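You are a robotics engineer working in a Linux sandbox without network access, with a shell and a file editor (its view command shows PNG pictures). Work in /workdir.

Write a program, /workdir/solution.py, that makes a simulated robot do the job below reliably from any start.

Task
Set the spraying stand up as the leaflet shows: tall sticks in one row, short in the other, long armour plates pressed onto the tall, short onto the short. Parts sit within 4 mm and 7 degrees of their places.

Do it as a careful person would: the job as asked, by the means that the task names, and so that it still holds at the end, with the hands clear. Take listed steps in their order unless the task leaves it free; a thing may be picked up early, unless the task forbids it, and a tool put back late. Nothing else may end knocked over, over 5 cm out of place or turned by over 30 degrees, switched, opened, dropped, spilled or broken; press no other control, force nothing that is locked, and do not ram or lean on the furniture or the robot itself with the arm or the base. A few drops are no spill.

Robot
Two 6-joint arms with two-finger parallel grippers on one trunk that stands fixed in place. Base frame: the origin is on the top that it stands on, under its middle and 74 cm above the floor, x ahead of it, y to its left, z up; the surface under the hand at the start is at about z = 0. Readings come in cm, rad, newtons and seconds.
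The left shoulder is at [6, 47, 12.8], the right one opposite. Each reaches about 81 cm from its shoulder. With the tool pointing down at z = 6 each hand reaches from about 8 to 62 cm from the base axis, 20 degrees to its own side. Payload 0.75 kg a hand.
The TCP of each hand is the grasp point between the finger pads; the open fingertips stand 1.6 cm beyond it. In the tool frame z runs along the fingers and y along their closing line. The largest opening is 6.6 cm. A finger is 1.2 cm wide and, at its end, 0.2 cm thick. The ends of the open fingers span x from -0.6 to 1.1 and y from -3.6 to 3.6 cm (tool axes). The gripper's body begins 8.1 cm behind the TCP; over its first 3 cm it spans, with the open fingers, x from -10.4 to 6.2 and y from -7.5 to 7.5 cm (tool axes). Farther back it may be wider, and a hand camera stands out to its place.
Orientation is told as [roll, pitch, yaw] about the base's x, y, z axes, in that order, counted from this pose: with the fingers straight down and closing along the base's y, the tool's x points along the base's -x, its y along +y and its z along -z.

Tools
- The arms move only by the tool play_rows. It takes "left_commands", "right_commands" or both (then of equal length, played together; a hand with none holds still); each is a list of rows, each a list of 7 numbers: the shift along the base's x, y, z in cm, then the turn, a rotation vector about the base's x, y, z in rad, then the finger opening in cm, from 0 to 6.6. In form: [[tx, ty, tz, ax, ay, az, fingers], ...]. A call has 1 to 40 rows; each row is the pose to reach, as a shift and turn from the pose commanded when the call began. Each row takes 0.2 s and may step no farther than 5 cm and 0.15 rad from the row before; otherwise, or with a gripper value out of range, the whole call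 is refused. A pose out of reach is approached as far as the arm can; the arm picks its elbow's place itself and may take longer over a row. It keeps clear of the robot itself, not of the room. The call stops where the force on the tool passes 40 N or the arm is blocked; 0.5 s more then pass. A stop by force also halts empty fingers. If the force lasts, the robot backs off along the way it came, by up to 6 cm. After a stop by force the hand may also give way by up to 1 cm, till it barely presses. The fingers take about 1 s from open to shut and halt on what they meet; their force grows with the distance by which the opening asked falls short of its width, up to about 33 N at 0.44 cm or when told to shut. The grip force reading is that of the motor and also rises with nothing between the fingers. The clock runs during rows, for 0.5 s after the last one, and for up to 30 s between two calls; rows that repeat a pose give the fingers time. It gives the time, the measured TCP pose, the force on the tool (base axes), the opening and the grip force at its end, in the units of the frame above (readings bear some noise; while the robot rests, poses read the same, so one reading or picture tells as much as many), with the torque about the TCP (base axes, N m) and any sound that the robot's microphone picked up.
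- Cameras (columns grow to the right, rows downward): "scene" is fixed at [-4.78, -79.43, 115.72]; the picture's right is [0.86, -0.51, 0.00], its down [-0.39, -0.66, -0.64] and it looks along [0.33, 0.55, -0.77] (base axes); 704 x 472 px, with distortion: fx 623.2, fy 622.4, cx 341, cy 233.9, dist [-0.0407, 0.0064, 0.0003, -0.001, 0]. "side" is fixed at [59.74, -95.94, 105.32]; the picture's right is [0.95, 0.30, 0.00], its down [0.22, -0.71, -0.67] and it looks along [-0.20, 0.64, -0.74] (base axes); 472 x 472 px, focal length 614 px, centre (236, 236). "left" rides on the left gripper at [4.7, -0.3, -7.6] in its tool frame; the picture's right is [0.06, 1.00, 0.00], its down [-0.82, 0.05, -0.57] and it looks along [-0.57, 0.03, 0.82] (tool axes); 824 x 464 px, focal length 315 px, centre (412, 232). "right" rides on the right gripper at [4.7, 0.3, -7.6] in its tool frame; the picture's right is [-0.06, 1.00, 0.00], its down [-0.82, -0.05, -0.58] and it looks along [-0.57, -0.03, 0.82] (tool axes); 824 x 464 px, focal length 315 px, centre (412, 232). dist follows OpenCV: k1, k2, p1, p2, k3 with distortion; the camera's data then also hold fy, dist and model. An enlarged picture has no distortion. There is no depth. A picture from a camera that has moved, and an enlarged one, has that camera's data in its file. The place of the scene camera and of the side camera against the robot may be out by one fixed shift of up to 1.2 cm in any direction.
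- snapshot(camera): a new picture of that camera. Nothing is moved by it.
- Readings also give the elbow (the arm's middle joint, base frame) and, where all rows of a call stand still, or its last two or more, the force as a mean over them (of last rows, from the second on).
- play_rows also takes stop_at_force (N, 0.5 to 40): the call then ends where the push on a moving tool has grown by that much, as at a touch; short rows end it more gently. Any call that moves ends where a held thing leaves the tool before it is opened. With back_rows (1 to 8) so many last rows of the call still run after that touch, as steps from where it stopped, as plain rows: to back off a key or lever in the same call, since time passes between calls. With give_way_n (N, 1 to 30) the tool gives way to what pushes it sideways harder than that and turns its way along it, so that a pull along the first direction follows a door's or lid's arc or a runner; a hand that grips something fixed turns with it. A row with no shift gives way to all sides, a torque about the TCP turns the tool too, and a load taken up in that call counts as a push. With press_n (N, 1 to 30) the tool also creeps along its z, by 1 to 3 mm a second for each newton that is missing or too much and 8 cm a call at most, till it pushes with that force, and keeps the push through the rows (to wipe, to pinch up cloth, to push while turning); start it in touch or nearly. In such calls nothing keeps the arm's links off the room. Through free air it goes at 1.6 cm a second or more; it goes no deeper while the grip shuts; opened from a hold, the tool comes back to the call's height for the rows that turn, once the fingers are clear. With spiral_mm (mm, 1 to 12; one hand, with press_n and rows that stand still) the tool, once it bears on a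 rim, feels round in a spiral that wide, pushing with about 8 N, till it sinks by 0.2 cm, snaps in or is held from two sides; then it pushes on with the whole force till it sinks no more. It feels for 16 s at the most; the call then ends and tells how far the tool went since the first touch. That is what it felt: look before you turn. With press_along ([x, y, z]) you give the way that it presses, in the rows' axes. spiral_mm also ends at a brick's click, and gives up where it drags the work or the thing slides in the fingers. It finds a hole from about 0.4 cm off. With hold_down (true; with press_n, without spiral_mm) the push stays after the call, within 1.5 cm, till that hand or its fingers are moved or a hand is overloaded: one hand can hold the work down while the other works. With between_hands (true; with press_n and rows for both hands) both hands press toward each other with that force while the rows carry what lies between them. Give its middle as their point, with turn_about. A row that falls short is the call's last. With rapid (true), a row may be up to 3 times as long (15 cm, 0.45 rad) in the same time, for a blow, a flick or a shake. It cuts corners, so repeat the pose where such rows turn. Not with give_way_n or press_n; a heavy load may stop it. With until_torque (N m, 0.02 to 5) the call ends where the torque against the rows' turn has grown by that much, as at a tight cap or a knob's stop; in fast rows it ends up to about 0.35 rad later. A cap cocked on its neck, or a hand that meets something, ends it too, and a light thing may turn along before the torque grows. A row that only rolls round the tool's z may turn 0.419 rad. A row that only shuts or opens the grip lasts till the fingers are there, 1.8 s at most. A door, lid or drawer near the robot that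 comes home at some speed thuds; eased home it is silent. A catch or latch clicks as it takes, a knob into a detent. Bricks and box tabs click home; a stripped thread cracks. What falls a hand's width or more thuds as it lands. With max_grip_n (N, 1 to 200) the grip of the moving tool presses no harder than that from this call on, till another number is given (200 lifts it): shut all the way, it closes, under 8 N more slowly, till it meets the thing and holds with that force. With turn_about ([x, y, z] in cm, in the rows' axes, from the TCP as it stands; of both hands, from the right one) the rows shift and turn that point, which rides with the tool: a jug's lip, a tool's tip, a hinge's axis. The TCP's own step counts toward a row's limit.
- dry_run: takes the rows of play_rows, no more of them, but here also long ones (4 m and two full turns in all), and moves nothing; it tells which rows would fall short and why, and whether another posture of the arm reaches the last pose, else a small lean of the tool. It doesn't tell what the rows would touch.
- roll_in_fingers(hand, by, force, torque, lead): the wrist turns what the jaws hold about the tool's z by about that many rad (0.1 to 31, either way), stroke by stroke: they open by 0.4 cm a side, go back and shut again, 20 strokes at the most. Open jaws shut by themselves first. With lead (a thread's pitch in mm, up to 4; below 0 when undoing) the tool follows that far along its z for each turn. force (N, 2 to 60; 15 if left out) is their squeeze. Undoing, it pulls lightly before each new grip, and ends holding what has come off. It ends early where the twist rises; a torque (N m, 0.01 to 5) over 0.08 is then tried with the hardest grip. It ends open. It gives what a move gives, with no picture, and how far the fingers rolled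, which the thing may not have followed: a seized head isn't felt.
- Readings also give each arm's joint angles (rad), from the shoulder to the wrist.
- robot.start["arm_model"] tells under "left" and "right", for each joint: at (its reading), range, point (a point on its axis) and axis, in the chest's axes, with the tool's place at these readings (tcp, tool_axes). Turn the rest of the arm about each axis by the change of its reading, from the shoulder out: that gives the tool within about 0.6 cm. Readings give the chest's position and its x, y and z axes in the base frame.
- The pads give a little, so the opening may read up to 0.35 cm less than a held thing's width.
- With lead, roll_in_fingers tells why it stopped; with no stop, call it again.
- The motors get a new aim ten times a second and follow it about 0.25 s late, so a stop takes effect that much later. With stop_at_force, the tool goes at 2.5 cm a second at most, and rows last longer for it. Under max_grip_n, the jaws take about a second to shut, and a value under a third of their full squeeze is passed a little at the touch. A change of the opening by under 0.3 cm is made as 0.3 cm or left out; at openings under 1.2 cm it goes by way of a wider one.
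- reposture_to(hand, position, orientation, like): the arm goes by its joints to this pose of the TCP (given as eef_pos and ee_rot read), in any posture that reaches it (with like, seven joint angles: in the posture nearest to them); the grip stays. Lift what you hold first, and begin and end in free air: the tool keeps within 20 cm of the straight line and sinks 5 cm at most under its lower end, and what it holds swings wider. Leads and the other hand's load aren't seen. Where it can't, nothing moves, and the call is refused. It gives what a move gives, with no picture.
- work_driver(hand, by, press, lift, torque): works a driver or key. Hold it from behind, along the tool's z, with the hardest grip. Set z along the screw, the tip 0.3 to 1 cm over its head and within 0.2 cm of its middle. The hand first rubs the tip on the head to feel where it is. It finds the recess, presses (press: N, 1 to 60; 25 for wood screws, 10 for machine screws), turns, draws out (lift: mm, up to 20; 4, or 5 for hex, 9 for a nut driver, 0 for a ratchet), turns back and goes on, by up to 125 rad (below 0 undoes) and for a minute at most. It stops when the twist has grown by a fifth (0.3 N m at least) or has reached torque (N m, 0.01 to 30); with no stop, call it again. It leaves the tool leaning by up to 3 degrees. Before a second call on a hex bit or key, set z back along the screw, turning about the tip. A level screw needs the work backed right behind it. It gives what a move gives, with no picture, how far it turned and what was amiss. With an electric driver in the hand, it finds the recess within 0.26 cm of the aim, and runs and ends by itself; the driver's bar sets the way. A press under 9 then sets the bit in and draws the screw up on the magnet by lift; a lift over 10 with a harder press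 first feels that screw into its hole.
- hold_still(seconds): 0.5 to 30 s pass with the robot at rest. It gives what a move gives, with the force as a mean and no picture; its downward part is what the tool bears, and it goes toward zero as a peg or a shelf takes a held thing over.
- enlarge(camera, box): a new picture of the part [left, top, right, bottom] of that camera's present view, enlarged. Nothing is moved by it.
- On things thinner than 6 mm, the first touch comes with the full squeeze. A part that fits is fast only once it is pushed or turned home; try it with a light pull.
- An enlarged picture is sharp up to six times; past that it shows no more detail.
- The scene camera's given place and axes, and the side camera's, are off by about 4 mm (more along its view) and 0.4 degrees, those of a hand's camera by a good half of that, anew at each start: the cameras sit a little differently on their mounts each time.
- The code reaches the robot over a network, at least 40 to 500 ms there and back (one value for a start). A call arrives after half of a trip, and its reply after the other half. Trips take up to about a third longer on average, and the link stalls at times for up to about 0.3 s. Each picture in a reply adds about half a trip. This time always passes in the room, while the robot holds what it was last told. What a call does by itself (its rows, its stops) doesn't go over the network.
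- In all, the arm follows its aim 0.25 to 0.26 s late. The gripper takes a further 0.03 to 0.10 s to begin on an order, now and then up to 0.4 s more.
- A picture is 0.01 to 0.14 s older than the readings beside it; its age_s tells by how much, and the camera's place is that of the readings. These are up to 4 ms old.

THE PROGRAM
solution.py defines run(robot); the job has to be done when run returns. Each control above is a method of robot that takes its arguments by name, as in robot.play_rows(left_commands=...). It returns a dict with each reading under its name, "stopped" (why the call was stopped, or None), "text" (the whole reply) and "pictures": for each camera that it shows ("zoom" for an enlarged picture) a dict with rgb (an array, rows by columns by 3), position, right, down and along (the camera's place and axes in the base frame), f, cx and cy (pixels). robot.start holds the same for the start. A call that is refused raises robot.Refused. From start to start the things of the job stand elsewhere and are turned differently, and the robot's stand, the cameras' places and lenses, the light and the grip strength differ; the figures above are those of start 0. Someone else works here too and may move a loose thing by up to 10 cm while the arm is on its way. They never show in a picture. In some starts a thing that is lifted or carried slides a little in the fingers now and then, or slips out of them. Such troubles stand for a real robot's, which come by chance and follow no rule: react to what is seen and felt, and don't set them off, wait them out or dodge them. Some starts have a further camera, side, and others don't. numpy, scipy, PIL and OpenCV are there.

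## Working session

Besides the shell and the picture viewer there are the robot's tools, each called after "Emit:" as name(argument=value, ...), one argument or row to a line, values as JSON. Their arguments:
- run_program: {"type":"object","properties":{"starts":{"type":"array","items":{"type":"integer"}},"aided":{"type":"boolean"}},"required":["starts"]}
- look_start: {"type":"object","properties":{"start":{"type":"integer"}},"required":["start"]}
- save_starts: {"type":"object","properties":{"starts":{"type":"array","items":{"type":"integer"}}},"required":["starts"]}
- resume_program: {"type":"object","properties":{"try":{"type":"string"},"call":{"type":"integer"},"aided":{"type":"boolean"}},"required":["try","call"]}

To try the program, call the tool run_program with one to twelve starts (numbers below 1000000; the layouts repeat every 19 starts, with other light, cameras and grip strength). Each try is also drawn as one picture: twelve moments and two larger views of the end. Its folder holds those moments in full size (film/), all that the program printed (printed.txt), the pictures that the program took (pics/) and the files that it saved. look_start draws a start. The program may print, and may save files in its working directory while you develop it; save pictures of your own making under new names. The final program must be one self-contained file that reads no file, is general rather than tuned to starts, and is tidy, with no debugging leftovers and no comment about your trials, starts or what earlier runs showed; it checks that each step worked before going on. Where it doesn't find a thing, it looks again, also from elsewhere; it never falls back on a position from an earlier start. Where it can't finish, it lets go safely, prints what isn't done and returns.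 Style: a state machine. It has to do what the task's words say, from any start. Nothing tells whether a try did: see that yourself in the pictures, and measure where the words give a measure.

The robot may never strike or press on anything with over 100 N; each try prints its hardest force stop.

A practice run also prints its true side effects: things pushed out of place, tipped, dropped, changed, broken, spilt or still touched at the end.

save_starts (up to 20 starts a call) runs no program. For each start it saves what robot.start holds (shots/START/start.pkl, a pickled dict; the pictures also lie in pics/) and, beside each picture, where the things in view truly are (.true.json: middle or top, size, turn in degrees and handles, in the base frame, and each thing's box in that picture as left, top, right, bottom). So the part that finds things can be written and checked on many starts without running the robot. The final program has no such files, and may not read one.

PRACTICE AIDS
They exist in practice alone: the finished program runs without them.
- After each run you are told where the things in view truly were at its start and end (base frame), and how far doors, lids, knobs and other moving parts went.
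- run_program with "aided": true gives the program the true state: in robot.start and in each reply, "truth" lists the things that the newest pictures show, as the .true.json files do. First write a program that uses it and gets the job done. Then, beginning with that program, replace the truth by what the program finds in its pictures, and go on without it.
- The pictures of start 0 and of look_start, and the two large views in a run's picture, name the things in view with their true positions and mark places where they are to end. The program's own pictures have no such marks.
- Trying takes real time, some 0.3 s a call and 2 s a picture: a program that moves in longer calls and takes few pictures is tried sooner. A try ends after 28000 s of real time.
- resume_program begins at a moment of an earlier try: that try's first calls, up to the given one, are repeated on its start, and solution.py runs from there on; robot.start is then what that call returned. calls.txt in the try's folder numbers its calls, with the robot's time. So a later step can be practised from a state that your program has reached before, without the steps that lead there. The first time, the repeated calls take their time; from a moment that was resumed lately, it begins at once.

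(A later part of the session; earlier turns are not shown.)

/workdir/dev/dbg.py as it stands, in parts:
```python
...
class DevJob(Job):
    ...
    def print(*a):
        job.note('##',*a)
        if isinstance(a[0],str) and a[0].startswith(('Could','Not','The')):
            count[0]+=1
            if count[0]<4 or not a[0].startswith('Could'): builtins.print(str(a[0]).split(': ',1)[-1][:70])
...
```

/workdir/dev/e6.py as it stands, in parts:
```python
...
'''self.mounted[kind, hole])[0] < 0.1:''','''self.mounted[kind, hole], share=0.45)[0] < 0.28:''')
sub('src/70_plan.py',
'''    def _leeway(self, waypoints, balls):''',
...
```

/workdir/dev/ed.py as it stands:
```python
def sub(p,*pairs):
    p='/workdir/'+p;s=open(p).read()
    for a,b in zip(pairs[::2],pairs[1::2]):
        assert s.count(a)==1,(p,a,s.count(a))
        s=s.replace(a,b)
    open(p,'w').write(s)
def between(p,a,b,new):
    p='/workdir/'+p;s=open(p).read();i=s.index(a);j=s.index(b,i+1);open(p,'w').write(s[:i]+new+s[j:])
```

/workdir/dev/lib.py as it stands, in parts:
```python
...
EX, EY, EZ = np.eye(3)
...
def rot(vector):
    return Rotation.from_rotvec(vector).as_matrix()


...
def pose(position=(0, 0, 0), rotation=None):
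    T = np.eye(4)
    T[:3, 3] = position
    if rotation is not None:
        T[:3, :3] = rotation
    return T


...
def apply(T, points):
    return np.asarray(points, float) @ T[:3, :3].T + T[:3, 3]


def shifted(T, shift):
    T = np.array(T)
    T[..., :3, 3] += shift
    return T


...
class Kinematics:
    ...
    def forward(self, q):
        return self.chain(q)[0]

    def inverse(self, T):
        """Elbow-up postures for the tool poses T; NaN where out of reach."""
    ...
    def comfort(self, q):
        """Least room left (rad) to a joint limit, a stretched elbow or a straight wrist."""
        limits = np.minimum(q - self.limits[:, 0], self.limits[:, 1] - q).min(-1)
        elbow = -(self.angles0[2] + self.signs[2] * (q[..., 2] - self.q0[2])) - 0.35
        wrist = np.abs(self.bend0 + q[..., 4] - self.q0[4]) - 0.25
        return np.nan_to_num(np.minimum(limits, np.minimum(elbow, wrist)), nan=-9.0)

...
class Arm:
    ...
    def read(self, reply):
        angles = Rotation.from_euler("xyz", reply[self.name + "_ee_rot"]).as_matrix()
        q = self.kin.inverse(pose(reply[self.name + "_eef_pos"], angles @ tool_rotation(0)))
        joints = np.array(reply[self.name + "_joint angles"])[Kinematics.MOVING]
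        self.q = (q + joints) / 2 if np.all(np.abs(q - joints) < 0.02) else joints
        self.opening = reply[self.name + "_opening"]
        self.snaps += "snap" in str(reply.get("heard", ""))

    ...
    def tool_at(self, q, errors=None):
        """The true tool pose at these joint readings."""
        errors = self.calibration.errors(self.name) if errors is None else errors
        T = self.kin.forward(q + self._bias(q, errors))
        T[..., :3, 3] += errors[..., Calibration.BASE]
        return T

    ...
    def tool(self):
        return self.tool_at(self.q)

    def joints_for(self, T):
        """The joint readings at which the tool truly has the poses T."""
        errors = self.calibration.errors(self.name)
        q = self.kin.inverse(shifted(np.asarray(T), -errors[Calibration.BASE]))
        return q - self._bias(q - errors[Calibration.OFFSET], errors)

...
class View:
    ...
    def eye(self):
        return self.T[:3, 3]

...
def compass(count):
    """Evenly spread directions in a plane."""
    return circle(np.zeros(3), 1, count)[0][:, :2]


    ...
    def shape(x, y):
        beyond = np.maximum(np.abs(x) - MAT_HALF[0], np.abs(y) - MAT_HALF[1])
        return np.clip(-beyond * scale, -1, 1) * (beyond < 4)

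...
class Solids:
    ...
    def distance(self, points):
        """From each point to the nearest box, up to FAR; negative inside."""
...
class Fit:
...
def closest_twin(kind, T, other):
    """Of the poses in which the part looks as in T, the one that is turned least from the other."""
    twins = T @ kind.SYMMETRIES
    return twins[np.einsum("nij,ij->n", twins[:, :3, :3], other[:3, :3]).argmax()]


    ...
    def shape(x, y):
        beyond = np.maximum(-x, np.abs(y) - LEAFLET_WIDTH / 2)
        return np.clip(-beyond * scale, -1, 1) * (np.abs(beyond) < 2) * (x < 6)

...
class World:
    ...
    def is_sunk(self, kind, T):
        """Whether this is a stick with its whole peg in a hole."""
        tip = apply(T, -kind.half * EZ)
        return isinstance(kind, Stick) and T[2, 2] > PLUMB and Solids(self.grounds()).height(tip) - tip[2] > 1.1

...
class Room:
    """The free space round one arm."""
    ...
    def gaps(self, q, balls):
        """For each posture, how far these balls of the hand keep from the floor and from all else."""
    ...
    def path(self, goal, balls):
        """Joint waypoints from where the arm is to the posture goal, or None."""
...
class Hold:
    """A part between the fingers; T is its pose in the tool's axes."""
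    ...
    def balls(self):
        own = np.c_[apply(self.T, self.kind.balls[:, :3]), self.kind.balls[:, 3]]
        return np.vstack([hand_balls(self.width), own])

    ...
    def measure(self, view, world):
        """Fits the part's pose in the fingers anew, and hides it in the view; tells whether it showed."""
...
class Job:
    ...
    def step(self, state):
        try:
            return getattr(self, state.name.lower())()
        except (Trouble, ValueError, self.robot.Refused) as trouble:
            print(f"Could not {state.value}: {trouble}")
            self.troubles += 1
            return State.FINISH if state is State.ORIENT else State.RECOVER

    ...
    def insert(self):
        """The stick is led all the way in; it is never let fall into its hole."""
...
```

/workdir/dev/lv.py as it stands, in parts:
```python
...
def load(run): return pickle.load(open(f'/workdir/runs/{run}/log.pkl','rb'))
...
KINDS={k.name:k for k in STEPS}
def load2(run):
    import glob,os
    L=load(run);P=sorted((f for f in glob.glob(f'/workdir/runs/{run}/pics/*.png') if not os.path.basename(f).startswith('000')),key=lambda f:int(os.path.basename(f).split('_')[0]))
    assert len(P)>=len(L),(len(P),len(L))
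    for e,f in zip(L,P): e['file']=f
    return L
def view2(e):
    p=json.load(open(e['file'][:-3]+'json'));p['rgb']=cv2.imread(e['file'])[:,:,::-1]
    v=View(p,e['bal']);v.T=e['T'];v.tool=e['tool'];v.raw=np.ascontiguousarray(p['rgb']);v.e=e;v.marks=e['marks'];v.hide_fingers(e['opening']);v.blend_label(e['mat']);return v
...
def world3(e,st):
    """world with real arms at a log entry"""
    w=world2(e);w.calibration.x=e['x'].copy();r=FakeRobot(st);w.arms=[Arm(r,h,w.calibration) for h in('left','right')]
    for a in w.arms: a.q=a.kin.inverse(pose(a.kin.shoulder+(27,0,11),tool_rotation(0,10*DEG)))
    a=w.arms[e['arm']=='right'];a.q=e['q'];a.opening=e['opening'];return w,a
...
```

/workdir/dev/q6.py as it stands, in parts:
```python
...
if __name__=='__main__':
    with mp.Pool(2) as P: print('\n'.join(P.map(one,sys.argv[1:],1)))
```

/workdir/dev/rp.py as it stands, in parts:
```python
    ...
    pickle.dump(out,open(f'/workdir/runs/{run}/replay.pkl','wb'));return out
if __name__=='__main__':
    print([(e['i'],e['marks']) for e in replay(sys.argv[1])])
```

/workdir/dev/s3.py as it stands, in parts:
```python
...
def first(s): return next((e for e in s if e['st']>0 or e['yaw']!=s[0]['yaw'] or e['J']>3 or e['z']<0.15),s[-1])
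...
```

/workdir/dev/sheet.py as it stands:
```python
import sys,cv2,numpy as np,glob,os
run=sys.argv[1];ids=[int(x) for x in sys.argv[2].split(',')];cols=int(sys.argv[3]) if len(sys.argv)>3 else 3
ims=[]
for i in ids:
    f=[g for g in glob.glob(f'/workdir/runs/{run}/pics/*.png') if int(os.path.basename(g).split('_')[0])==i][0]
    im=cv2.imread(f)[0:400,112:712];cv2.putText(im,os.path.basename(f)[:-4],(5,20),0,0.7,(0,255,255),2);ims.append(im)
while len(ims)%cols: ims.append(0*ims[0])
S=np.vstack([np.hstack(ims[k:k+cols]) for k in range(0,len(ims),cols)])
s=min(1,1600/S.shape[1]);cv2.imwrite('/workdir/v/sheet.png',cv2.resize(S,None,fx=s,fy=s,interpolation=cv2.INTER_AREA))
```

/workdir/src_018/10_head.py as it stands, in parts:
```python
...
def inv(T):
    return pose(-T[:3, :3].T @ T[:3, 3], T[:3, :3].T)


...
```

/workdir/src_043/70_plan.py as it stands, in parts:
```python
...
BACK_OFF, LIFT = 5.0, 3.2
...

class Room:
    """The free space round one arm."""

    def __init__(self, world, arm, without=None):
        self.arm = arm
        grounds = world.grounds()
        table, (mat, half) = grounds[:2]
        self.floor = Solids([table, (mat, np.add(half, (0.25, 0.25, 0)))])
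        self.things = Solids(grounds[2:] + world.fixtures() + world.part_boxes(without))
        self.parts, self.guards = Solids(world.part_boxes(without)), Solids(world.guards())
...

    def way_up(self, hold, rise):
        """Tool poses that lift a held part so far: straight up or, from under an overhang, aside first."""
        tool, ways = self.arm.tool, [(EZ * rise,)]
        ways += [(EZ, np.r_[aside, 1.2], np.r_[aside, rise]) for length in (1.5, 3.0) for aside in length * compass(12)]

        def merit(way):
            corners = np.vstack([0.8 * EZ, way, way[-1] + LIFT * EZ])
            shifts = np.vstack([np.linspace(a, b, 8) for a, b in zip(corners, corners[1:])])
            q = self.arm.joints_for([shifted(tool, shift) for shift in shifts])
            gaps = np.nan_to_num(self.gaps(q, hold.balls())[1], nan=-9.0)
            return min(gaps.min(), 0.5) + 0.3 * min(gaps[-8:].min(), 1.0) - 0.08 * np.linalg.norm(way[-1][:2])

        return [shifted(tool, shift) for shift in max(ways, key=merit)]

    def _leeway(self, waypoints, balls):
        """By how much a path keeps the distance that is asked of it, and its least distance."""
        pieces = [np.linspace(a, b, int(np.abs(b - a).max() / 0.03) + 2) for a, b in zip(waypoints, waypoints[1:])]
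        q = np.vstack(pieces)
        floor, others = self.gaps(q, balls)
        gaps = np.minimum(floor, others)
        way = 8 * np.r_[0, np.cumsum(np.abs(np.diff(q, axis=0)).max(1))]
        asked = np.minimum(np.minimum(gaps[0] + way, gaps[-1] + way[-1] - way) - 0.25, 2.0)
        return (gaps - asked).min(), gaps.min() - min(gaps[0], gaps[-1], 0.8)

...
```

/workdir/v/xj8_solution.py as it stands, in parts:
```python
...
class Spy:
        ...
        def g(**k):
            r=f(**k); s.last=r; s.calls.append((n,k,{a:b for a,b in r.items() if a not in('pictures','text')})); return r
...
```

```bash
cd /workdir/dev && cat > c163.py <<'E'
from lv import *
L=load2('043_start163');C=pickle.load(open('/workdir/runs/043_start163/calls.pkl','rb'))
for look,call in((113,410),(117,425)):
    e=L[look];w,a=world3(e,163);print(e['state'],e['call'],e['hold'][0],(a.tool@e['hold'][1])[:3,2:].T)
    k=KINDS[e['hold'][0]];h=Hold.__new__(Hold);h.arm,h.kind,h.T,h.width=a,k,e['hold'][1],e['hold'][2]
    rows=np.array(C[call][1]['left_commands']);o=a.kin.forward(a.q)
    T=np.array([pose(o[:3,3]+r[:3],rot(r[3:6])@o[:3,:3]) for r in rows]);q=a.kin.inverse(T)
    room=Room(w,a);B=h.balls();n=len(k.balls)
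    for i,qq in enumerate(np.vstack([a.q,q])):
        t=a.tool_at(qq);print(i,t[:3,3],(t@h.T)[:3,3],(t@h.T)[:3,2],'hand',room.gaps(qq,B[:-n])[1].round(2),'part',room.gaps(qq,B[-n:])[1].round(2))
E
python c163.py; python sheet.py 043_start163 $(python - <<'E'
from lv import *
import os
L=load2('043_start163');print(','.join(str(int(os.path.basename(L[i]['file']).split('_')[0])) for i in (112,113,114,116,117,118)))
E
) 3
```

```text
CARRY 410 short stick [[ 0.9   0.44 -0.01]
 [43.68  5.18  5.84]]Traceback (most recent call last):
  File "/workdir/dev/c163.py", line 10, in <module>
    t=a.tool_at(qq);print(i,t[:3,3],(t@h.T)[:3,3],(t@h.T)[:3,2],'hand',room.gaps(qq,B[:-n])[1].round(2),'part',room.gaps(qq,B[-n:])[1].round(2))
                                                                                                               ~~~~~~~~~^^^^^^^^^^^
  File "/workdir/dev/lib.py", line 1762, in gaps
    own = np.minimum((own - balls[jutting, 3] - 2.5).min(-1),
                     ~~~~~~~~~~~~~~~~~~~~~~~~~~~~~~~~~~~^^^^
    return umr_minimum(a, axis, None, out, keepdims, initial, where)
ValueError: zero-size array to reduction operation minimum which has no identity
```

View /workdir/v/sheet.png

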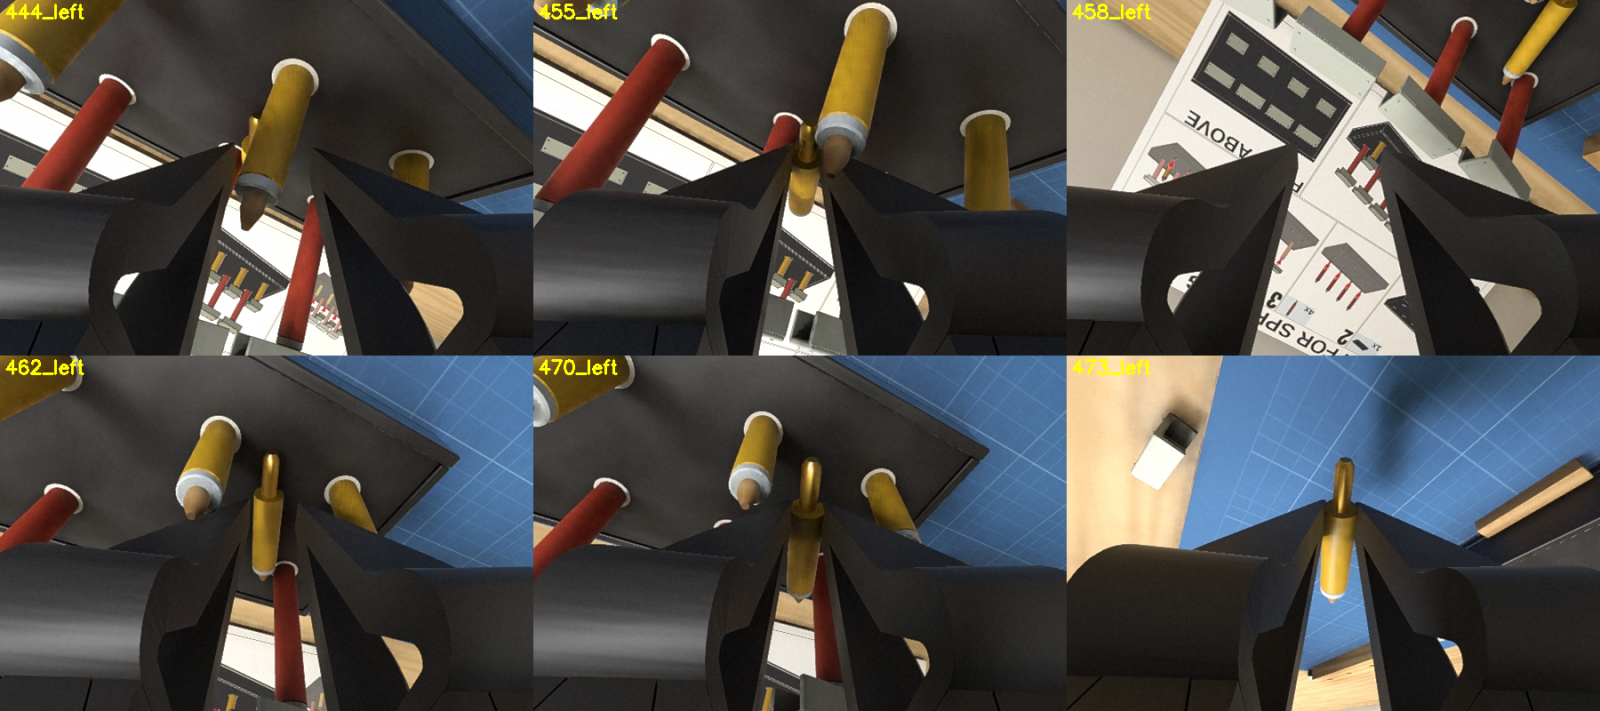

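```bash
cd /workdir/dev && sed -i "s/'part',room.gaps(qq,B\[-n:\])\[1\].round(2))/'part',(room.things.distance(apply(t,B[-n:,:3]))-B[-n:,3]).min().round(2))/" c163.py && python c163.py; grep -n "balls" ../src/50_things.py
```

```text
CARRY 410 short stick [[ 0.9   0.44 -0.01]
 [43.68  5.18  5.84]]
0 [41.55  4.54  7.39] [43.68  5.18  5.84] [ 0.9   0.44 -0.01] hand -0.13 part 0.13
1 [41.64  4.39 11.31] [43.82  4.94  9.8 ] [ 0.9   0.44 -0.  ] hand 0.25 part -0.12
2 [41.54  3.63 12.82] [43.77  4.1  11.36] [0.91 0.42 0.01] hand 0.32 part -1.04
3 [41.22  2.24 15.93] [43.54  2.54 14.56] [0.92 0.38 0.04] hand 2.89 part 2.16
4 [40.78  1.02 19.12] [43.17  1.16 17.85] [0.94 0.34 0.07] hand 3.0 part 5.47
5 [40.2  -0.02 22.38] [42.66 -0.03 21.24] [0.95 0.3  0.11] hand 3.0 part 6.4
6 [39.51 -0.88 25.7 ] [42.01 -1.03 24.69] [0.95 0.27 0.14] hand 3.0 part 6.4
7 [38.7  -1.53 29.07] [41.25 -1.82 28.2 ] [0.95 0.23 0.18] hand 3.0 part 6.4
8 [37.8  -1.97 32.47] [40.37 -2.39 31.74] [0.95 0.21 0.22] hand 3.0 part 6.4
9 [36.8  -2.19 35.88] [39.39 -2.72 35.31] [0.95 0.18 0.27] hand 3.0 part 6.4
10 [35.73 -2.18 39.29] [38.33 -2.83 38.88] [0.94 0.16 0.31] hand 3.0 part 6.4
11 [35.17 -2.1  41.  ] [37.77 -2.79 40.66] [0.93 0.16 0.33] hand 3.0 part 6.4
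12 [34.75 -2.95 39.31] [37.31 -3.71 38.91] [0.94 0.11 0.32] hand 3.0 part 6.4
13 [33.81 -4.46 35.92] [36.31 -5.37 35.38] [0.95 0.02 0.3 ] hand 3.0 part 6.4
14 [32.77 -5.74 32.53] [35.18 -6.78 31.85] [ 0.96 -0.06  0.27] hand 3.0 part 6.4
15 [31.63 -6.79 29.16] [33.94 -7.94 28.34] [ 0.96 -0.14  0.23] hand 3.0 part 6.4
16 [30.4  -7.61 25.83] [32.61 -8.85 24.87] [ 0.96 -0.22  0.19] hand 3.0 part 6.4
CARRY 425 short stick [[ 0.93  0.37 -0.01]
 [41.    6.62  6.48]]
0 [39.82  6.14  7.81] [41.    6.62  6.48] [ 0.93  0.37 -0.01] hand -0.09 part 0.35
1 [39.91  6.01 11.76] [41.15  6.42 10.46] [0.93 0.37 0.01] hand 1.72 part -0.58
2 [38.34  5.   11.65] [39.63  5.4  10.4 ] [0.94 0.33 0.05] hand 1.41 part 0.39
3 [35.13  3.11 11.55] [36.53  3.45 10.42] [0.96 0.25 0.13] hand 2.74 part 1.53
4 [31.82  1.37 11.6 ] [33.33  1.64 10.59] [0.96 0.17 0.21] hand 3.0 part 3.0
5 [30.12  0.56 11.68] [31.68  0.78 10.73] [0.96 0.12 0.25] hand 3.0 part 4.63
6 [29.99  0.95 11.84] [31.55  1.1  10.87] [0.97 0.07 0.24] hand 3.0 part 4.71
7 [29.71  1.75 12.13] [31.25  1.76 11.14] [ 0.97 -0.05  0.22] hand 3.0 part 4.93
8 [29.39  2.58 12.41] [30.9   2.45 11.37] [ 0.97 -0.17  0.19] hand 3.0 part 5.21
9 [29.04  3.44 12.66] [30.51  3.17 11.59] [ 0.95 -0.28  0.17] hand 3.0 part 5.58
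10 [28.67  4.33 12.88] [30.07  3.92 11.77] [ 0.91 -0.39  0.14] hand 3.0 part 6.04
11 [28.26  5.24 13.07] [29.6   4.7  11.93] [ 0.86 -0.49  0.12] hand 3.0 part 6.4
12 [27.83  6.17 13.24] [29.08  5.51 12.07] [ 0.8  -0.59  0.09] hand 3.0 part 6.4
69:        self.balls = np.array([[0, 0, z, self.RADIUS] for z in np.linspace(0.5 - length / 2, length / 2 - 0.5, 9)])
210:        self.balls = np.array([[a, b, 0, z] for a in np.linspace(0.5 - x, x - 0.5, 5) for b in (-0.35, 0.35)])
```

```bash
cd /workdir/dev && cat > c163b.py <<'E'
from lv import *
L=load2('043_start163');C=pickle.load(open('/workdir/runs/043_start163/calls.pkl','rb'))
for look,call in((113,410),(117,425)):
    e=L[look];w,a=world3(e,163)
    k=KINDS[e['hold'][0]];h=Hold.__new__(Hold);h.arm,h.kind,h.T,h.width=a,k,e['hold'][1],e['hold'][2]
    h.pinch=apply(h.T, apply(inv(h.T), h.PADS[:3, 3]) * EZ)
    print((a.tool@h.T)[:3,2:].T);print(h.measure(view2(e),w));print((a.tool@h.T)[:3,2:].T, L[look+1]['hold'] and (a.tool@L[look+1]['hold'][1])[:3,2:].T)
    room=Room(w,a);B=h.balls();n=len(k.balls);up = np.eye(6)[1] * a.kin.signs[1]
    for u in np.arange(0,0.2,0.015):
        qq=a.q+u*up;t=a.tool_at(qq);print(f'{u:.3f}',(t@h.T)[:3,3],'hand',room.gaps(qq,B[:-n])[1].round(2),'part',(room.things.distance(apply(t,B[-n:,:3]))-B[-n:,3]).min().round(2))
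E
python c163b.py; cat fault2.py fault3.py
```

```text
[[ 0.9   0.44 -0.01]
 [43.68  5.18  5.84]]
True
[[ 0.9   0.43 -0.  ]
 [43.7   5.15  5.85]] None
0.000 [43.7   5.15  5.85] hand -0.13 part 0.1
0.015 [43.75  5.07  6.7 ] hand 0.13 part 0.01
0.030 [43.79  4.99  7.55] hand 0.3 part -0.06
0.045 [43.82  4.93  8.4 ] hand 0.33 part -0.13
0.060 [43.85  4.88  9.25] hand 0.25 part -0.18
0.075 [43.88  4.84 10.1 ] hand 0.16 part -0.22
0.090 [43.89  4.81 10.95] hand 0.15 part -1.05
0.105 [43.9   4.79 11.8 ] hand 0.55 part -0.6
0.120 [43.91  4.78 12.65] hand 1.18 part 0.25
0.135 [43.91  4.79 13.51] hand 1.89 part 1.11
0.150 [43.9   4.8  14.36] hand 2.57 part 1.96
0.165 [43.88  4.83 15.21] hand 3.0 part 2.81
0.180 [43.86  4.87 16.06] hand 3.0 part 3.66
0.195 [43.83  4.92 16.91] hand 3.0 part 4.51
[[ 0.93  0.37 -0.01]
 [41.    6.62  6.48]]
True
[[ 0.9   0.38 -0.2 ]
 [42.18  7.07  5.85]] [[ 0.9   0.38 -0.2 ]
 [42.18  7.07  5.85]]
0.000 [42.18  7.07  5.85] hand -0.09 part -0.13
0.015 [42.24  7.    6.68] hand 0.14 part -0.04
0.030 [42.29  6.93  7.5 ] hand 0.45 part 0.04
0.045 [42.33  6.87  8.33] hand 0.75 part 0.12
0.060 [42.36  6.82  9.16] hand 1.12 part 0.18
0.075 [42.39  6.78  9.99] hand 1.83 part 0.11
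0.090 [42.41  6.75 10.82] hand 2.22 part -0.64
0.105 [42.42  6.73 11.64] hand 2.45 part -1.08
0.120 [42.43  6.73 12.47] hand 2.68 part -0.45
0.135 [42.43  6.73 13.3 ] hand 3.0 part 0.4
0.150 [42.42  6.74 14.13] hand 3.0 part 1.24
0.165 [42.4   6.76 14.96] hand 3.0 part 2.08
0.180 [42.38  6.8  15.79] hand 3.0 part 2.92
0.195 [42.35  6.84 16.62] hand 3.0 part 3.76
class FaultJob(DevJob):
    """Practice only: pulls a bare short stick out and lets it fall on the stand, unknown to the program."""
    def __init__(s,robot):
        super().__init__(robot)
        s.g=np.random.default_rng(int(abs(robot.start['left_eef_pos'][0])*1000+abs(robot.start['right_eef_pos'][1])*100))
        s.after=int(s.g.integers(0,4));s.phase=0
    def step(s,state):
        w=s.world
        if s.phase==0 and state is State.CHOOSE and not w.open_places(SHORT_STICK) and 4-len(w.open_places(SHORT_PLATE))>=s.after:
            bare=[h for h in range(4,8) if (SHORT_PLATE,h) not in w.mounted]
            s.phase=2
            if bare:
                s.mount=(SHORT_STICK,int(s.g.choice(bare)));s.victim=w.mounted.pop(s.mount);w.loose.append(s.victim);s.phase=1
                leg=Planner(w,SHORT_STICK,[s.victim]).route([Place(w.seat(*s.mount),mount=s.mount)],direct=True)
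                if leg: s.leg=leg;return State.APPROACH
                s.phase=2;w.loose.remove(s.victim);w.mounted[s.mount]=s.victim
        if s.phase==1 and state is State.CARRY and s.hold:
            s.phase=2;a=s.arm
            d=w.calibration.stand[:3,:3]@np.array([s.g.uniform(1.0,2.0),s.g.uniform(-1.5,1.5),-1.0])
            builtins.print('drop hole',s.mount[1],'after',s.after);s.note('## DROP')
            a.glide(shifted(a.tool,d),speed=1.0);a.set_grip(3.0);s.hold=s.leg=None
            s.victim.T=w.seat(*s.mount);w.mounted[s.mount]=s.victim
            a.glide(backed(a.tool,5));s.robot.hold_still(seconds=1)
            return State.CHOOSE
        return super().step(state)
DevJob=FaultJob
Job.MAX_TROUBLES=20


class FaultJob(DevJob):
    """Practice only: lays a tall stick into the gutter behind the stand; it is needed last."""
    def __init__(s,robot):
        super().__init__(robot)
        s.g=np.random.default_rng(int(abs(robot.start['left_eef_pos'][0])*1000+abs(robot.start['right_eef_pos'][1])*100))
        s.phase=0;s.y=s.g.uniform(-7,7);s.x=s.g.uniform(15.5,16.2);s.tries=0
        s.STOP=lambda s: s.phase==3 and not s.world.open_places(TALL_STICK) and s.state is State.CHECK
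    def target(s): return Place(s.world.mat@pose((s.x,s.y,1.45),rot(EX*90*DEG*s.way)))
    def step(s,state):
        w=s.world
        if s.phase==0 and state is State.CHOOSE:
            s.tries+=1
            parts=[p for p in w.loose if p.kind is TALL_STICK];parts=[p for p in parts if not p.upright] or parts
            legs=[]
            for s.way in (1,-1):
                leg=Planner(w,TALL_STICK,parts).route([s.target()])
                if leg: legs.append((leg.cost,s.way,leg))
            if legs and s.tries<6:
                _,s.way,s.leg=min(legs,key=lambda l:l[0]);return State.APPROACH
            builtins.print('no gutter');return State.FINISH
        if s.phase==0 and state is State.RELEASE and np.linalg.norm(s.place.T[:3,3]-s.target().T[:3,3])<0.1:
            s.phase=1;s.note('## GUTTER')
        if s.phase==1 and state is State.CHOOSE:
            if len(w.open_places(TALL_STICK))==1:
                s.phase=3;s.note('## NEEDED',[(apply(inv(w.mat),t['centre']),t['tilt']) for t in s.robot.last['truth'] if 'tall' in t['name'] and t['tilt']>40])
                for p in w.loose: p.failures=0
            else:
                parts=[p for p in w.loose if p.kind is TALL_STICK and p.upright]
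                s.leg=Planner(w,TALL_STICK,parts).route(w.open_places(TALL_STICK));return State.APPROACH
        return super().step(state)
DevJob=FaultJob
Job.MAX_TROUBLES=20
```

```bash
cd /workdir/dev && sed -n 1,138p ../src/10_head.py; sed -n 40,110p ../src/50_things.py; cat ed.py
```

```text
"""Sets up the spraying stand: tall sticks, long plates, short sticks, short plates.

The arms are calibrated as they work, from what the hand cameras see of the
mat's grid and the stand's rings. Every part is located, picked, measured in
the fingers, put in its place and then checked in a new picture.
Lengths are in cm, angles in rad; poses are 4 x 4 matrices in the base frame.
"""
import collections
import copy
import enum
import itertools
from dataclasses import dataclass, field

import cv2
import numpy as np
from numpy.linalg import inv
from scipy.ndimage import gaussian_filter1d
from scipy.spatial.transform import Rotation

DEG = np.pi / 180
PIXEL_CENTRE = 0.5
EX, EY, EZ = np.eye(3)
CORNERS = np.array(list(itertools.product((-1, 1), repeat=3)))
LATTICE = np.mgrid[-1:1:9j, -1:1:5j, -1:1:9j].reshape(3, -1).T

# Sizes of the things on the table.
MAT_HALF = np.array([15.0, 40.0])
MAT_TOP = 0.8
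GRID_STEP = 5.0
GRID_MARGIN = 2.0
LABEL = np.array([[x, y, MAT_TOP] for x in (-15.1, -13.2) for y in (21.5, 37.7)])
STAND_HALF = np.array([5.8, 11.3])
STAND_TOP = 3.2
HOLE_PITCH = 5.4
RING_RADIUS = 0.78
RACK_HALF = np.array([1.8, 10.0, 0.95])
RACK_TOP = 2.7
RACK_HOLES = np.array([[0, y, RACK_HALF[2]] for y in (-7.5, -2.5, 2.5, 7.5)])
LEAFLET_WIDTH, LEAFLET_LENGTH, LEAFLET_SLOPE = 42.5, 28.0, 56 * DEG
HOLES = np.array([[row * HOLE_PITCH / 2, col * HOLE_PITCH / 2, STAND_TOP]
                  for row in (1, -1) for col in (-3, -1, 1, 3)])


class Trouble(Exception):
    """A step did not work; the state machine decides what to do about it."""


# ---------------------------------------------------------------- geometry

def unit(v):
    v = np.asarray(v, float)
    return v / np.maximum(np.linalg.norm(v, axis=-1, keepdims=True), 1e-12)


def rot(vector):
    return Rotation.from_rotvec(vector).as_matrix()


def rotvec(matrix):
    return Rotation.from_matrix(matrix).as_rotvec()


def pose(position=(0, 0, 0), rotation=None):
    T = np.eye(4)
    T[:3, 3] = position
    if rotation is not None:
        T[:3, :3] = rotation
    return T


def flat_pose(x, y, yaw, z=0.0):
    return pose((x, y, z), rot(EZ * yaw))


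def apply(T, points):
    return np.asarray(points, float) @ T[:3, :3].T + T[:3, 3]


def shifted(T, shift):
    T = np.array(T)
    T[..., :3, 3] += shift
    return T


def backed(T, distance):
    """Tool poses drawn back along their fingers."""
    return shifted(T, -distance * T[..., :3, 2])


def nudged(T, step):
    """T shifted by step[:3] and turned by step[3:], both in its own axes."""
    return T @ pose(step[:3], rot(step[3:]))


def offset(A, B):
    """The step that nudges A onto B."""
    D = inv(A) @ B
    return np.r_[D[:3, 3], rotvec(D[:3, :3])]


def is_near(A, B, distance, angle):
    step = offset(A, B)
    return np.linalg.norm(step[:3]) < distance and np.linalg.norm(step[3:]) < angle


def angle_between(a, b):
    return float(np.arccos(np.clip(unit(a) @ unit(b), -1, 1)))


def angle_about(axis, a, b):
    """Signed angle about axis from a to b; a and b may be stacks of vectors."""
    a = a - (a @ axis)[..., None] * axis
    b = b - (b @ axis)[..., None] * axis
    return np.arctan2(np.cross(a, b) @ axis, np.sum(a * b, -1))


def wrap(angle):
    return (angle + np.pi) % (2 * np.pi) - np.pi


def ramp(value, low, high):
    return np.clip((value - low) / (high - low), 0, 1)


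def orthonormal(columns):
    u, _, v = np.linalg.svd(np.array(columns, float).T)
    return u @ v


def camera_pose(picture):
    return pose(picture["position"], orthonormal([picture[key] for key in ("right", "down", "along")]))


def tool_rotation(yaw, lean=0.0):
    """Fingers down, then leant towards the heading yaw; the camera trails behind."""
    return rot(EZ * yaw) @ rot(-EY * lean) @ np.diag([-1.0, 1.0, -1.0])


        return 50 - self.hit(points * [1, 1, 0] + 50 * EZ, -EZ)


def grasp(point, yaw, lean, depth):
    """The tool's pose when a point lies between the pads, so far behind the fingertips."""
    R = tool_rotation(yaw * DEG, lean * DEG)
    return pose(point - R @ (TIPS - depth * EZ), R)


class Grasps:
    """Ways to hold a part: tool poses in its axes, widths, costs, and which will do for mounting it."""

    def __init__(self, rows):
        self.tools, self.widths, self.costs, self.firm = map(np.array, zip(*rows))


class Stick:
    """A painting stick along its z: peg, coloured body, collar, pointed pin."""
    RADIUS, PEG, COLLAR, PIN, CAUGHT = 0.6, 1.6, 0.3, 1.0, 0.45
    SYMMETRIES = np.array([flat_pose(0, 0, turn * DEG) for turn in range(0, 360, 15)])
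    RESTS, SETTLING = [rot(EY * 90 * DEG)], [0]
    STRAY = 0.0

    def __init__(self, name, length, colour):
        self.name, self.colour = name, colour
        self.half = np.array([self.RADIUS, self.RADIUS, length / 2])
        self.low, self.high = self.PEG - length / 2, length / 2 - self.PIN - self.COLLAR
        self.seat = -self.low
        self.hull = np.vstack([circle(z * EZ, self.RADIUS, 8)[0] for z in (self.low, self.high)])
        self.balls = np.array([[0, 0, z, self.RADIUS] for z in np.linspace(0.5 - length / 2, length / 2 - 0.5, 9)])
        width, body = 2 * self.RADIUS, self.high - self.low
        high = [(grasp((self.high - drop) * EZ, 0, lean, 0.95), width,
                 0.1 * drop + ramp((body - drop) * np.sin(lean * DEG), 3.6, 5.0) + 0.3 * (lean < 10), True)
                for lean in (5, 15, 24, 32, 39, 46, 53) for drop in (1.3, 2.4)]
        by_tips = [(grasp((self.high - 2.4) * EZ, 0, lean, 0.15), width, 1.5, lean < 70)
                   for lean in (-45, -38, 52, 60, 67, 90)]
        anywhere = [(grasp(z * EZ, 0, lean, 0.15), width, 3.0, False)
                    for z in np.linspace(self.low + 0.35, self.high - 0.3, 6) for lean in range(40, 141, 10)]
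        askew = [(pose(z * EZ, rot(EX * twist * DEG)) @ grasp(np.zeros(3), 0, lean, 0.2), width + 0.15, 5.0, False)
                 for z in np.linspace(self.low + 1.2, self.high - 1.2, 3) for lean in (70, 90, 110)
                 for twist in (-16, 16)]
        self.grasps = Grasps(high + by_tips + anywhere + askew)

    @staticmethod
    def end_on(T, eye):
        """Whether too little of the body shows from there."""
        return abs(unit(eye - T[:3, 3]) @ T[:3, 2]) > np.cos(14 * DEG)

    def depth(self, T):
        """How far it reaches down from its middle."""
        return max(abs(T[2, 2]) * self.half[2], 0.7 * abs(T[2, 2]) * self.half[2] + self.RADIUS)

    @staticmethod
    def _along(axis):
        side = unit(np.cross(EZ, axis))
        return np.c_[np.cross(side, axis), side, axis]

    def levelled(self, R):
        return self._along(unit(R[:, 2] * [1, 1, 0]))

    @staticmethod
    def oddness(T):
        return 2.0 * (STEEP < T[2, 2] < PLUMB)

    def core(self, T):
        return apply(T, segment(self.low * EZ, self.high * EZ, 0.5)[0])

    def outline(self, eye):
        """Points on the coloured body's outline as seen from eye, their tangents and outward directions."""
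        heading = np.arctan2(eye[1], eye[0])
        grazing = np.arccos(self.RADIUS / max(np.hypot(eye[0], eye[1]), self.RADIUS))
def sub(p,*pairs):
    p='/workdir/'+p;s=open(p).read()
    for a,b in zip(pairs[::2],pairs[1::2]):
        assert s.count(a)==1,(p,a,s.count(a))
        s=s.replace(a,b)
    open(p,'w').write(s)
def between(p,a,b,new):
    p='/workdir/'+p;s=open(p).read();i=s.index(a);j=s.index(b,i+1);open(p,'w').write(s[:i]+new+s[j:])
```

```bash
cd /workdir/dev && python - <<'E'
from ed import *
between('src/70_plan.py','    def way_up(self, hold, rise):','    def _leeway(','''    def way_up(self, hold, rise):
        """Tool poses that lift a held part so far, or past the parts that hem it in: straight up or aside first."""
        tool, own, heights = self.arm.tool, hold.kind.balls, np.arange(0, 13, 0.5)
        column = apply(tool @ hold.T, own[:, :3]) + heights[:, None, None] * EZ
        rise = np.max(heights[(self.parts.distance(column) - own[:, 3]).min(1) < 0.8] + 1, initial=rise)
        ways = [(rise * EZ,)]
        ways += [(level * EZ, np.r_[aside, level + 0.2], np.r_[aside, rise]) for level in (1.0, 4.5) if level < rise
                 for length in (0.8, 1.5, 2.3, 3.2) for aside in length * compass(12)]

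        def cost(way):
            shifts = subdivided([0.8 * EZ, *way, way[-1] + LIFT * EZ], 0.3)
            q = self.arm.joints_for([shifted(tool, shift) for shift in shifts])
            gaps = np.nan_to_num(self.gaps(q, hold.balls())[1], nan=-0.5)
            return np.exp(-4 * gaps).sum() + 0.6 * np.linalg.norm(way[-1][:2])

        return [shifted(tool, shift) for shift in min(ways, key=cost)]

''')
sub('src/70_plan.py','''        pieces = [np.linspace(a, b, int(np.abs(b - a).max() / 0.03) + 2) for a, b in zip(waypoints, waypoints[1:])]
        q = np.vstack(pieces)
''','''        q = subdivided(waypoints, 0.02)
''','''class Room:
''','''def subdivided(corners, step):
    """Points along the straight lines through these corners, no farther apart than step."""
    pieces = [np.linspace(a, b, int(np.linalg.norm(b - a) / step) + 2)[1:] for a, b in zip(corners, corners[1:])]
    return np.vstack([corners[0], *pieces])


class Room:
''')
E
cd .. && dev/build.sh && cd dev && cat > wu.py <<'E'
from lv import *
import glob,os,multiprocessing as mp
def old(self, hold, rise):
        tool, ways = self.arm.tool, [(EZ * rise,)]
        ways += [(EZ, np.r_[aside, 1.2], np.r_[aside, rise]) for length in (1.5, 3.0) for aside in length * compass(12)]
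        def merit(way):
            corners = np.vstack([0.8 * EZ, way, way[-1] + LIFT * EZ])
            shifts = np.vstack([np.linspace(a, b, 8) for a, b in zip(corners, corners[1:])])
            q = self.arm.joints_for([shifted(tool, shift) for shift in shifts])
            gaps = np.nan_to_num(self.gaps(q, hold.balls())[1], nan=-9.0)
            return min(gaps.min(), 0.5) + 0.3 * min(gaps[-8:].min(), 1.0) - 0.08 * np.linalg.norm(way[-1][:2])
        return [shifted(tool, shift) for shift in max(ways, key=merit)]
def job(run):
    out=[]
    try: L=load(run)
    except Exception: return out
    for i,(e,n) in enumerate(zip(L,L[1:])):
        if e['state']=='GRIP' and n['state']=='CARRY' and n['hold'] and e['target']:
            w,a=world3(e,int(run.split('start')[1]));k=KINDS[n['hold'][0]]
            h=Hold.__new__(Hold);h.arm,h.kind,h.T,h.width=a,k,n['hold'][1],n['hold'][2]
            P=e['target'][1];w.loose=[p for p in w.loose if np.linalg.norm(p.T[:3,3]-P[:3,3])>0.3]
            if isinstance(k,Stick):
                Q=n['tool']@h.T;P=pose(P[:3,3],Q[:3,:3])
            else: P=closest_twin(k,P,n['tool']@h.T)
            up=1.2*w.is_sunk(k,P);a.q=a.joints_for(shifted(P@inv(h.T),up*EZ));room=Room(w,a)
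            if not np.isfinite(a.q).all(): continue
            r=[]
            for f in(old,Room.way_up):
                t=time.time();W=f(room,h,LIFT-up);t=time.time()-t;S=[x[:3,3]-a.tool[:3,3] for x in W]
                s=subdivided([0.8*EZ,*S],0.3);g=room.gaps(a.joints_for([shifted(a.tool,x) for x in s]),h.balls())[1]
                own=k.balls;gp=(room.things.distance(apply(a.tool@h.T,own[:,:3])+s[:,None])-own[:,3]).min()
                r.append((S[-1],len(S) and S[0][2],g.min(),gp,g[-1],t))
            out.append((run,i,k.name,P[:3,3],r))
    return out
if __name__=='__main__':
    runs=[os.path.basename(d) for p in sys.argv[1:] for d in sorted(glob.glob(f'/workdir/runs/{p}_*'))]
    R=sum(mp.Pool(8).map(job,runs),[]);print(len(R),'time',np.mean([r[4][0][5] for r in R]),np.mean([r[4][1][5] for r in R]))
    for run,i,k,P,(o,n) in R:
        if np.linalg.norm(o[0]-n[0])>0.2: print(run[1:3],run[9:],i,k,P.round(0),'|',o[0].round(1),*np.round(o[2:5],1),'|',n[0].round(1),n[1].round(1),*np.round(n[2:5],1))
E
nproc; OMP_NUM_THREADS=1 python wu.py 043 041 037 036 > /tmp/wu.txt; wc -l /tmp/wu.txt; head -90 /tmp/wu.txt
```

```text
2
26 /tmp/wu.txt
443 time 0.41798851667623754 0.7654502580182009
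43 160 96 long plate [49. 17.  1.] | [0.  0.  3.2] 0.3 0.3 1.5 | [0.8 0.  3.2] 1.0 0.3 0.3 2.0
43 162 75 tall stick [ 46. -15.   1.] | [0.  0.  3.2] 0.1 0.1 1.4 | [0.  0.8 3.2] 1.0 0.1 0.1 1.3
43 163 112 short stick [44.  5.  4.] | [0.  0.  3.2] -0.3 -0.0 -0.0 | [-0.4  0.7 10. ] 1.0 -0.6 -0.6 1.4
43 163 116 short stick [42.  7.  4.] | [0.  0.  3.2] -0.7 0.0 -0.0 | [ 1.3 -0.8 10. ] 1.0 -0.8 -0.6 1.4
43 163 142 short plate [ 44. -37.   1.] | [0.  0.  3.2] 0.3 0.3 1.5 | [ 0.  -0.8  3.2] 1.0 0.3 0.3 2.0
43 164 64 tall stick [38. 14.  1.] | [0.  0.  3.2] 0.1 0.1 1.4 | [0.8 0.  3.2] 1.0 0.1 0.1 1.5
43 165 81 tall stick [36.  5.  4.] | [0.  0.  3.2] 0.5 0.8 0.7 | [0.  0.8 3.2] 1.0 0.5 0.8 1.5
43 166 129 short stick [42. -5.  4.] | [-1.5  0.   3.2] -0.1 -0.1 1.4 | [-1.5  0.  10. ] 1.0 -0.1 -0.1 2.0
41 136 13 short plate [ 45. -15.   1.] | [0.  0.  3.2] 0.1 0.1 1.5 | [0.  0.8 3.2] 1.0 0.1 0.1 1.8
41 137 157 short stick [ 44. -12.   4.] | [0.  0.  3.2] -0.2 -0.2 -0.2 | [-3.2  0.  10. ] 1.0 -0.5 -0.5 1.4
41 138 148 short stick [34. -5.  4.] | [0.  1.5 3.2] -0.4 -0.4 1.1 | [0.  1.5 7. ] 1.0 -0.4 -0.4 2.0
41 139 132 short stick [38. -1.  4.] | [0.  0.  3.2] -0.3 0.5 0.5 | [-1.1 -2.  10. ] 1.0 -0.9 -0.9 1.4
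41 140 151 short stick [38.  1.  4.] | [-0.8 -1.3  3.2] 0.4 0.4 1.0 | [-0.8 -1.3  7. ] 1.0 0.4 0.4 1.9
41 141 56 long plate [49. 17.  1.] | [0.  0.  3.2] 0.2 0.2 1.5 | [0.8 0.  3.2] 1.0 0.2 0.2 1.9
41 141 146 short stick [ 41. -12.   4.] | [-1.5  0.   3.2] 0.6 0.8 1.5 | [-2.  -1.1 10. ] 1.0 0.6 0.8 2.0
41 142 142 short stick [39. -9.  4.] | [ 0.  -3.   3.2] -0.1 -0.1 0.8 | [ 1.6  2.8 10. ] 1.0 -0.9 -0.9 1.4
41 144 121 short plate [ 44. -39.   1.] | [0.  0.  3.2] 0.3 0.3 1.4 | [ 0.  -0.8  3.2] 1.0 0.3 0.3 1.9
41 145 132 short stick [38. -3.  4.] | [-3.   0.   3.2] 0.0 0.1 1.5 | [-2.8 -1.6 10. ] 1.0 0.1 0.1 1.7
41 146 140 short stick [39.  5.  4.] | [-1.3  0.8  3.2] -0.1 0.7 0.8 | [-2.   1.1 10. ] 1.0 -0.3 -0.3 1.4
41 147 143 short stick [38.  4.  4.] | [0.  1.5 3.2] 0.2 0.2 0.9 | [0.  1.5 7. ] 1.0 0.2 0.2 1.8
37 0 59 tall stick [ 53. -15.   1.] | [-0.8 -1.3  3.2] -0.1 0.3 1.2 | [ 0.  -0.8  3.2] 1.0 -0.1 0.3 0.7
37 3 46 short plate [ 45. -14.   1.] | [0.  0.  3.2] 0.1 0.1 1.3 | [0.  0.8 3.2] 1.0 0.1 0.1 1.7
37 7 42 tall stick [51.  6.  1.] | [0.8 1.3 3.2] 0.4 0.6 1.7 | [0.  0.8 3.2] 1.0 0.4 1.0 1.2
36 3 46 short plate [ 45. -14.   2.] | [0.  0.  3.2] 0.1 0.1 1.6 | [0.4 0.7 3.2] 1.0 0.1 0.1 1.3
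36 5 59 tall stick [49.  1.  1.] | [0.  0.  3.2] 0.0 0.1 0.5 | [0.4 0.7 3.2] 1.0 0.0 0.0 0.9
```

```bash
cd /workdir/dev && python - <<'E'
from ed import *
between('src/70_plan.py','    def way_up(self, hold, rise):','    def _leeway(','''    def way_up(self, hold, rise):
        """Tool poses that lift a held part so far or, where other parts hem it in, thread it out past them."""
        tool, own, heights = self.arm.tool, hold.kind.balls, np.arange(0.75, 13, 0.5)
        column = apply(tool @ hold.T, own[:, :3]) + heights[:, None, None] * EZ
        rise = np.max(heights[(self.parts.distance(column) - own[:, 3]).min(1) < 0.8] + 1, initial=rise)

        def gaps(shifts):
            q = self.arm.joints_for([shifted(tool, shift) for shift in shifts])
            return np.where(self.arm.kin.comfort(q) > 0, self.gaps(q, hold.balls())[1], -0.5)

        straight = gaps(np.outer(heights[heights < rise + 1.5], EZ))
        if straight.min() > min(straight[0] - 0.05, 0.5) and straight[-1] > 1:
            return [shifted(tool, rise * EZ)]
        grid = np.moveaxis(np.mgrid[0.75:rise + 0.5:0.5, -5:5.1:0.5, -5:5.1:0.5][[1, 2, 0]], 0, -1)
        costs = np.array([0.15 + np.exp(-6 * gaps(layer.reshape(-1, 3))) for layer in grid]).reshape(grid.shape[:3])
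        costs[-1] = 0.15 + 20 * (costs[-1] - 0.15)
        shifts = grid.reshape(-1, 3)[cheapest_climb(costs)][::-2][::-1]
        bends = np.r_[True, np.diff(shifts, 2, axis=0).any(1), True]
        return [shifted(tool, shift) for shift in shifts[bends]]

''')
sub('src/70_plan.py','''def subdivided(corners, step):
    """Points along the straight lines through these corners, no farther apart than step."""
    pieces = [np.linspace(a, b, int(np.linalg.norm(b - a) / step) + 2)[1:] for a, b in zip(corners, corners[1:])]
    return np.vstack([corners[0], *pieces])
''','''def cheapest_climb(costs):
    """The cells of a grid on the cheapest way from the middle of its first layer to anywhere in its last one."""
    cells = np.arange(costs.size).reshape(costs.shape)
    pairs = np.hstack([[np.delete(cells, end, axis).ravel() for end in (0, -1)] for axis in range(costs.ndim)])
    graph = coo_matrix((costs.ravel()[pairs].sum(0), pairs), shape=(costs.size, costs.size))
    totals, previous = dijkstra(graph, directed=False, indices=cells[0].size // 2, return_predecessors=True)
    way = [cells[-1].flat[totals[cells[-1]].argmin()]]
    while previous[way[0]] >= 0:
        way.insert(0, previous[way[0]])
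    return way
''','''        q = subdivided(waypoints, 0.02)
''','''        pieces = [np.linspace(a, b, int(np.abs(b - a).max() / 0.015) + 2) for a, b in zip(waypoints, waypoints[1:])]
        q = np.vstack(pieces)
''')
sub('src/10_head.py','''from scipy.spatial.transform''','''from scipy.sparse import coo_matrix
from scipy.sparse.csgraph import dijkstra
from scipy.spatial.transform''')
E
cd .. && dev/build.sh && cd dev && python - <<'E'
s=open('wu.py').read()
s=s.replace("def old(","""def subdivided(corners, step):
    pieces = [np.linspace(a, b, int(np.linalg.norm(b - a) / step) + 2)[1:] for a, b in zip(corners, corners[1:])]
    return np.vstack([corners[0], *pieces])
def old(""").replace("len(S) and S[0][2]","len(S)").replace("n[1].round(1)","n[1],round(n[5],1),'s'").replace("mp.Pool(8)","mp.Pool(2)").replace(">0.2: print",">0.2 or n[5]>1: print")
open('wu.py','w').write(s)
E
OMP_NUM_THREADS=1 python wu.py 043 041 037 036 > /tmp/wu.txt; wc -l /tmp/wu.txt; head -90 /tmp/wu.txt
```

```text
16 /tmp/wu.txt
443 time 0.09214231069147183 0.0272855295822798
43 163 112 short stick [44.  5.  4.] | [0.  0.  3.2] -0.3 -0.0 -0.0 | [-4.   0.5 10.2] 7 0.8 s -0.3 -0.0 1.9
43 163 116 short stick [42.  7.  4.] | [0.  0.  3.2] -0.7 0.0 -0.0 | [ 0.   0.  10.2] 2 0.9 s -1.2 -1.2 1.6
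43 165 81 tall stick [36.  5.  4.] | [0.  0.  3.2] 0.5 0.8 0.7 | [0.  0.5 3.2] 3 0.3 s 0.5 0.7 1.2
43 166 129 short stick [42. -5.  4.] | [-1.5  0.   3.2] -0.1 -0.1 1.4 | [ 0.   0.  10.2] 2 1.3 s -0.4 -0.4 1.7
41 137 157 short stick [ 44. -12.   4.] | [0.  0.  3.2] -0.2 -0.2 -0.2 | [-4.5  0.  10.2] 6 0.9 s -0.2 -0.2 2.1
41 138 148 short stick [34. -5.  4.] | [0.  1.5 3.2] -0.4 -0.4 1.1 | [0.  0.  6.8] 1 0.0 s -0.4 -0.4 1.4
41 139 132 short stick [38. -1.  4.] | [0.  0.  3.2] -0.3 0.5 0.5 | [ 0.   0.  10.2] 2 1.5 s -0.9 -0.9 1.7
41 140 151 short stick [38.  1.  4.] | [-0.8 -1.3  3.2] 0.4 0.4 1.0 | [ 0.  -1.5  7.2] 3 0.7 s 0.4 0.4 2.0
41 141 146 short stick [ 41. -12.   4.] | [-1.5  0.   3.2] 0.6 0.8 1.5 | [-1.5  0.  10.2] 6 1.0 s 0.6 0.6 1.9
41 142 142 short stick [39. -9.  4.] | [ 0.  -3.   3.2] -0.1 -0.1 0.8 | [ 0.   0.  10.2] 2 0.6 s -1.2 -1.2 1.7
41 145 132 short stick [38. -3.  4.] | [-3.   0.   3.2] 0.0 0.1 1.5 | [-2.5 -0.5 10.2] 4 0.9 s 0.1 0.1 1.8
41 146 140 short stick [39.  5.  4.] | [-1.3  0.8  3.2] -0.1 0.7 0.8 | [-4.5  0.5 10.2] 8 1.0 s -0.1 0.7 2.1
41 147 143 short stick [38.  4.  4.] | [0.  1.5 3.2] 0.2 0.2 0.9 | [0.  1.5 7.2] 5 0.6 s 0.2 0.2 2.0
37 0 59 tall stick [ 53. -15.   1.] | [-0.8 -1.3  3.2] -0.1 0.3 1.2 | [ 0.  -1.   3.2] 3 0.3 s -0.1 0.3 0.9
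37 7 42 tall stick [51.  6.  1.] | [0.8 1.3 3.2] 0.4 0.6 1.7 | [0.  0.  3.2] 2 0.2 s 0.4 1.0 0.5
```

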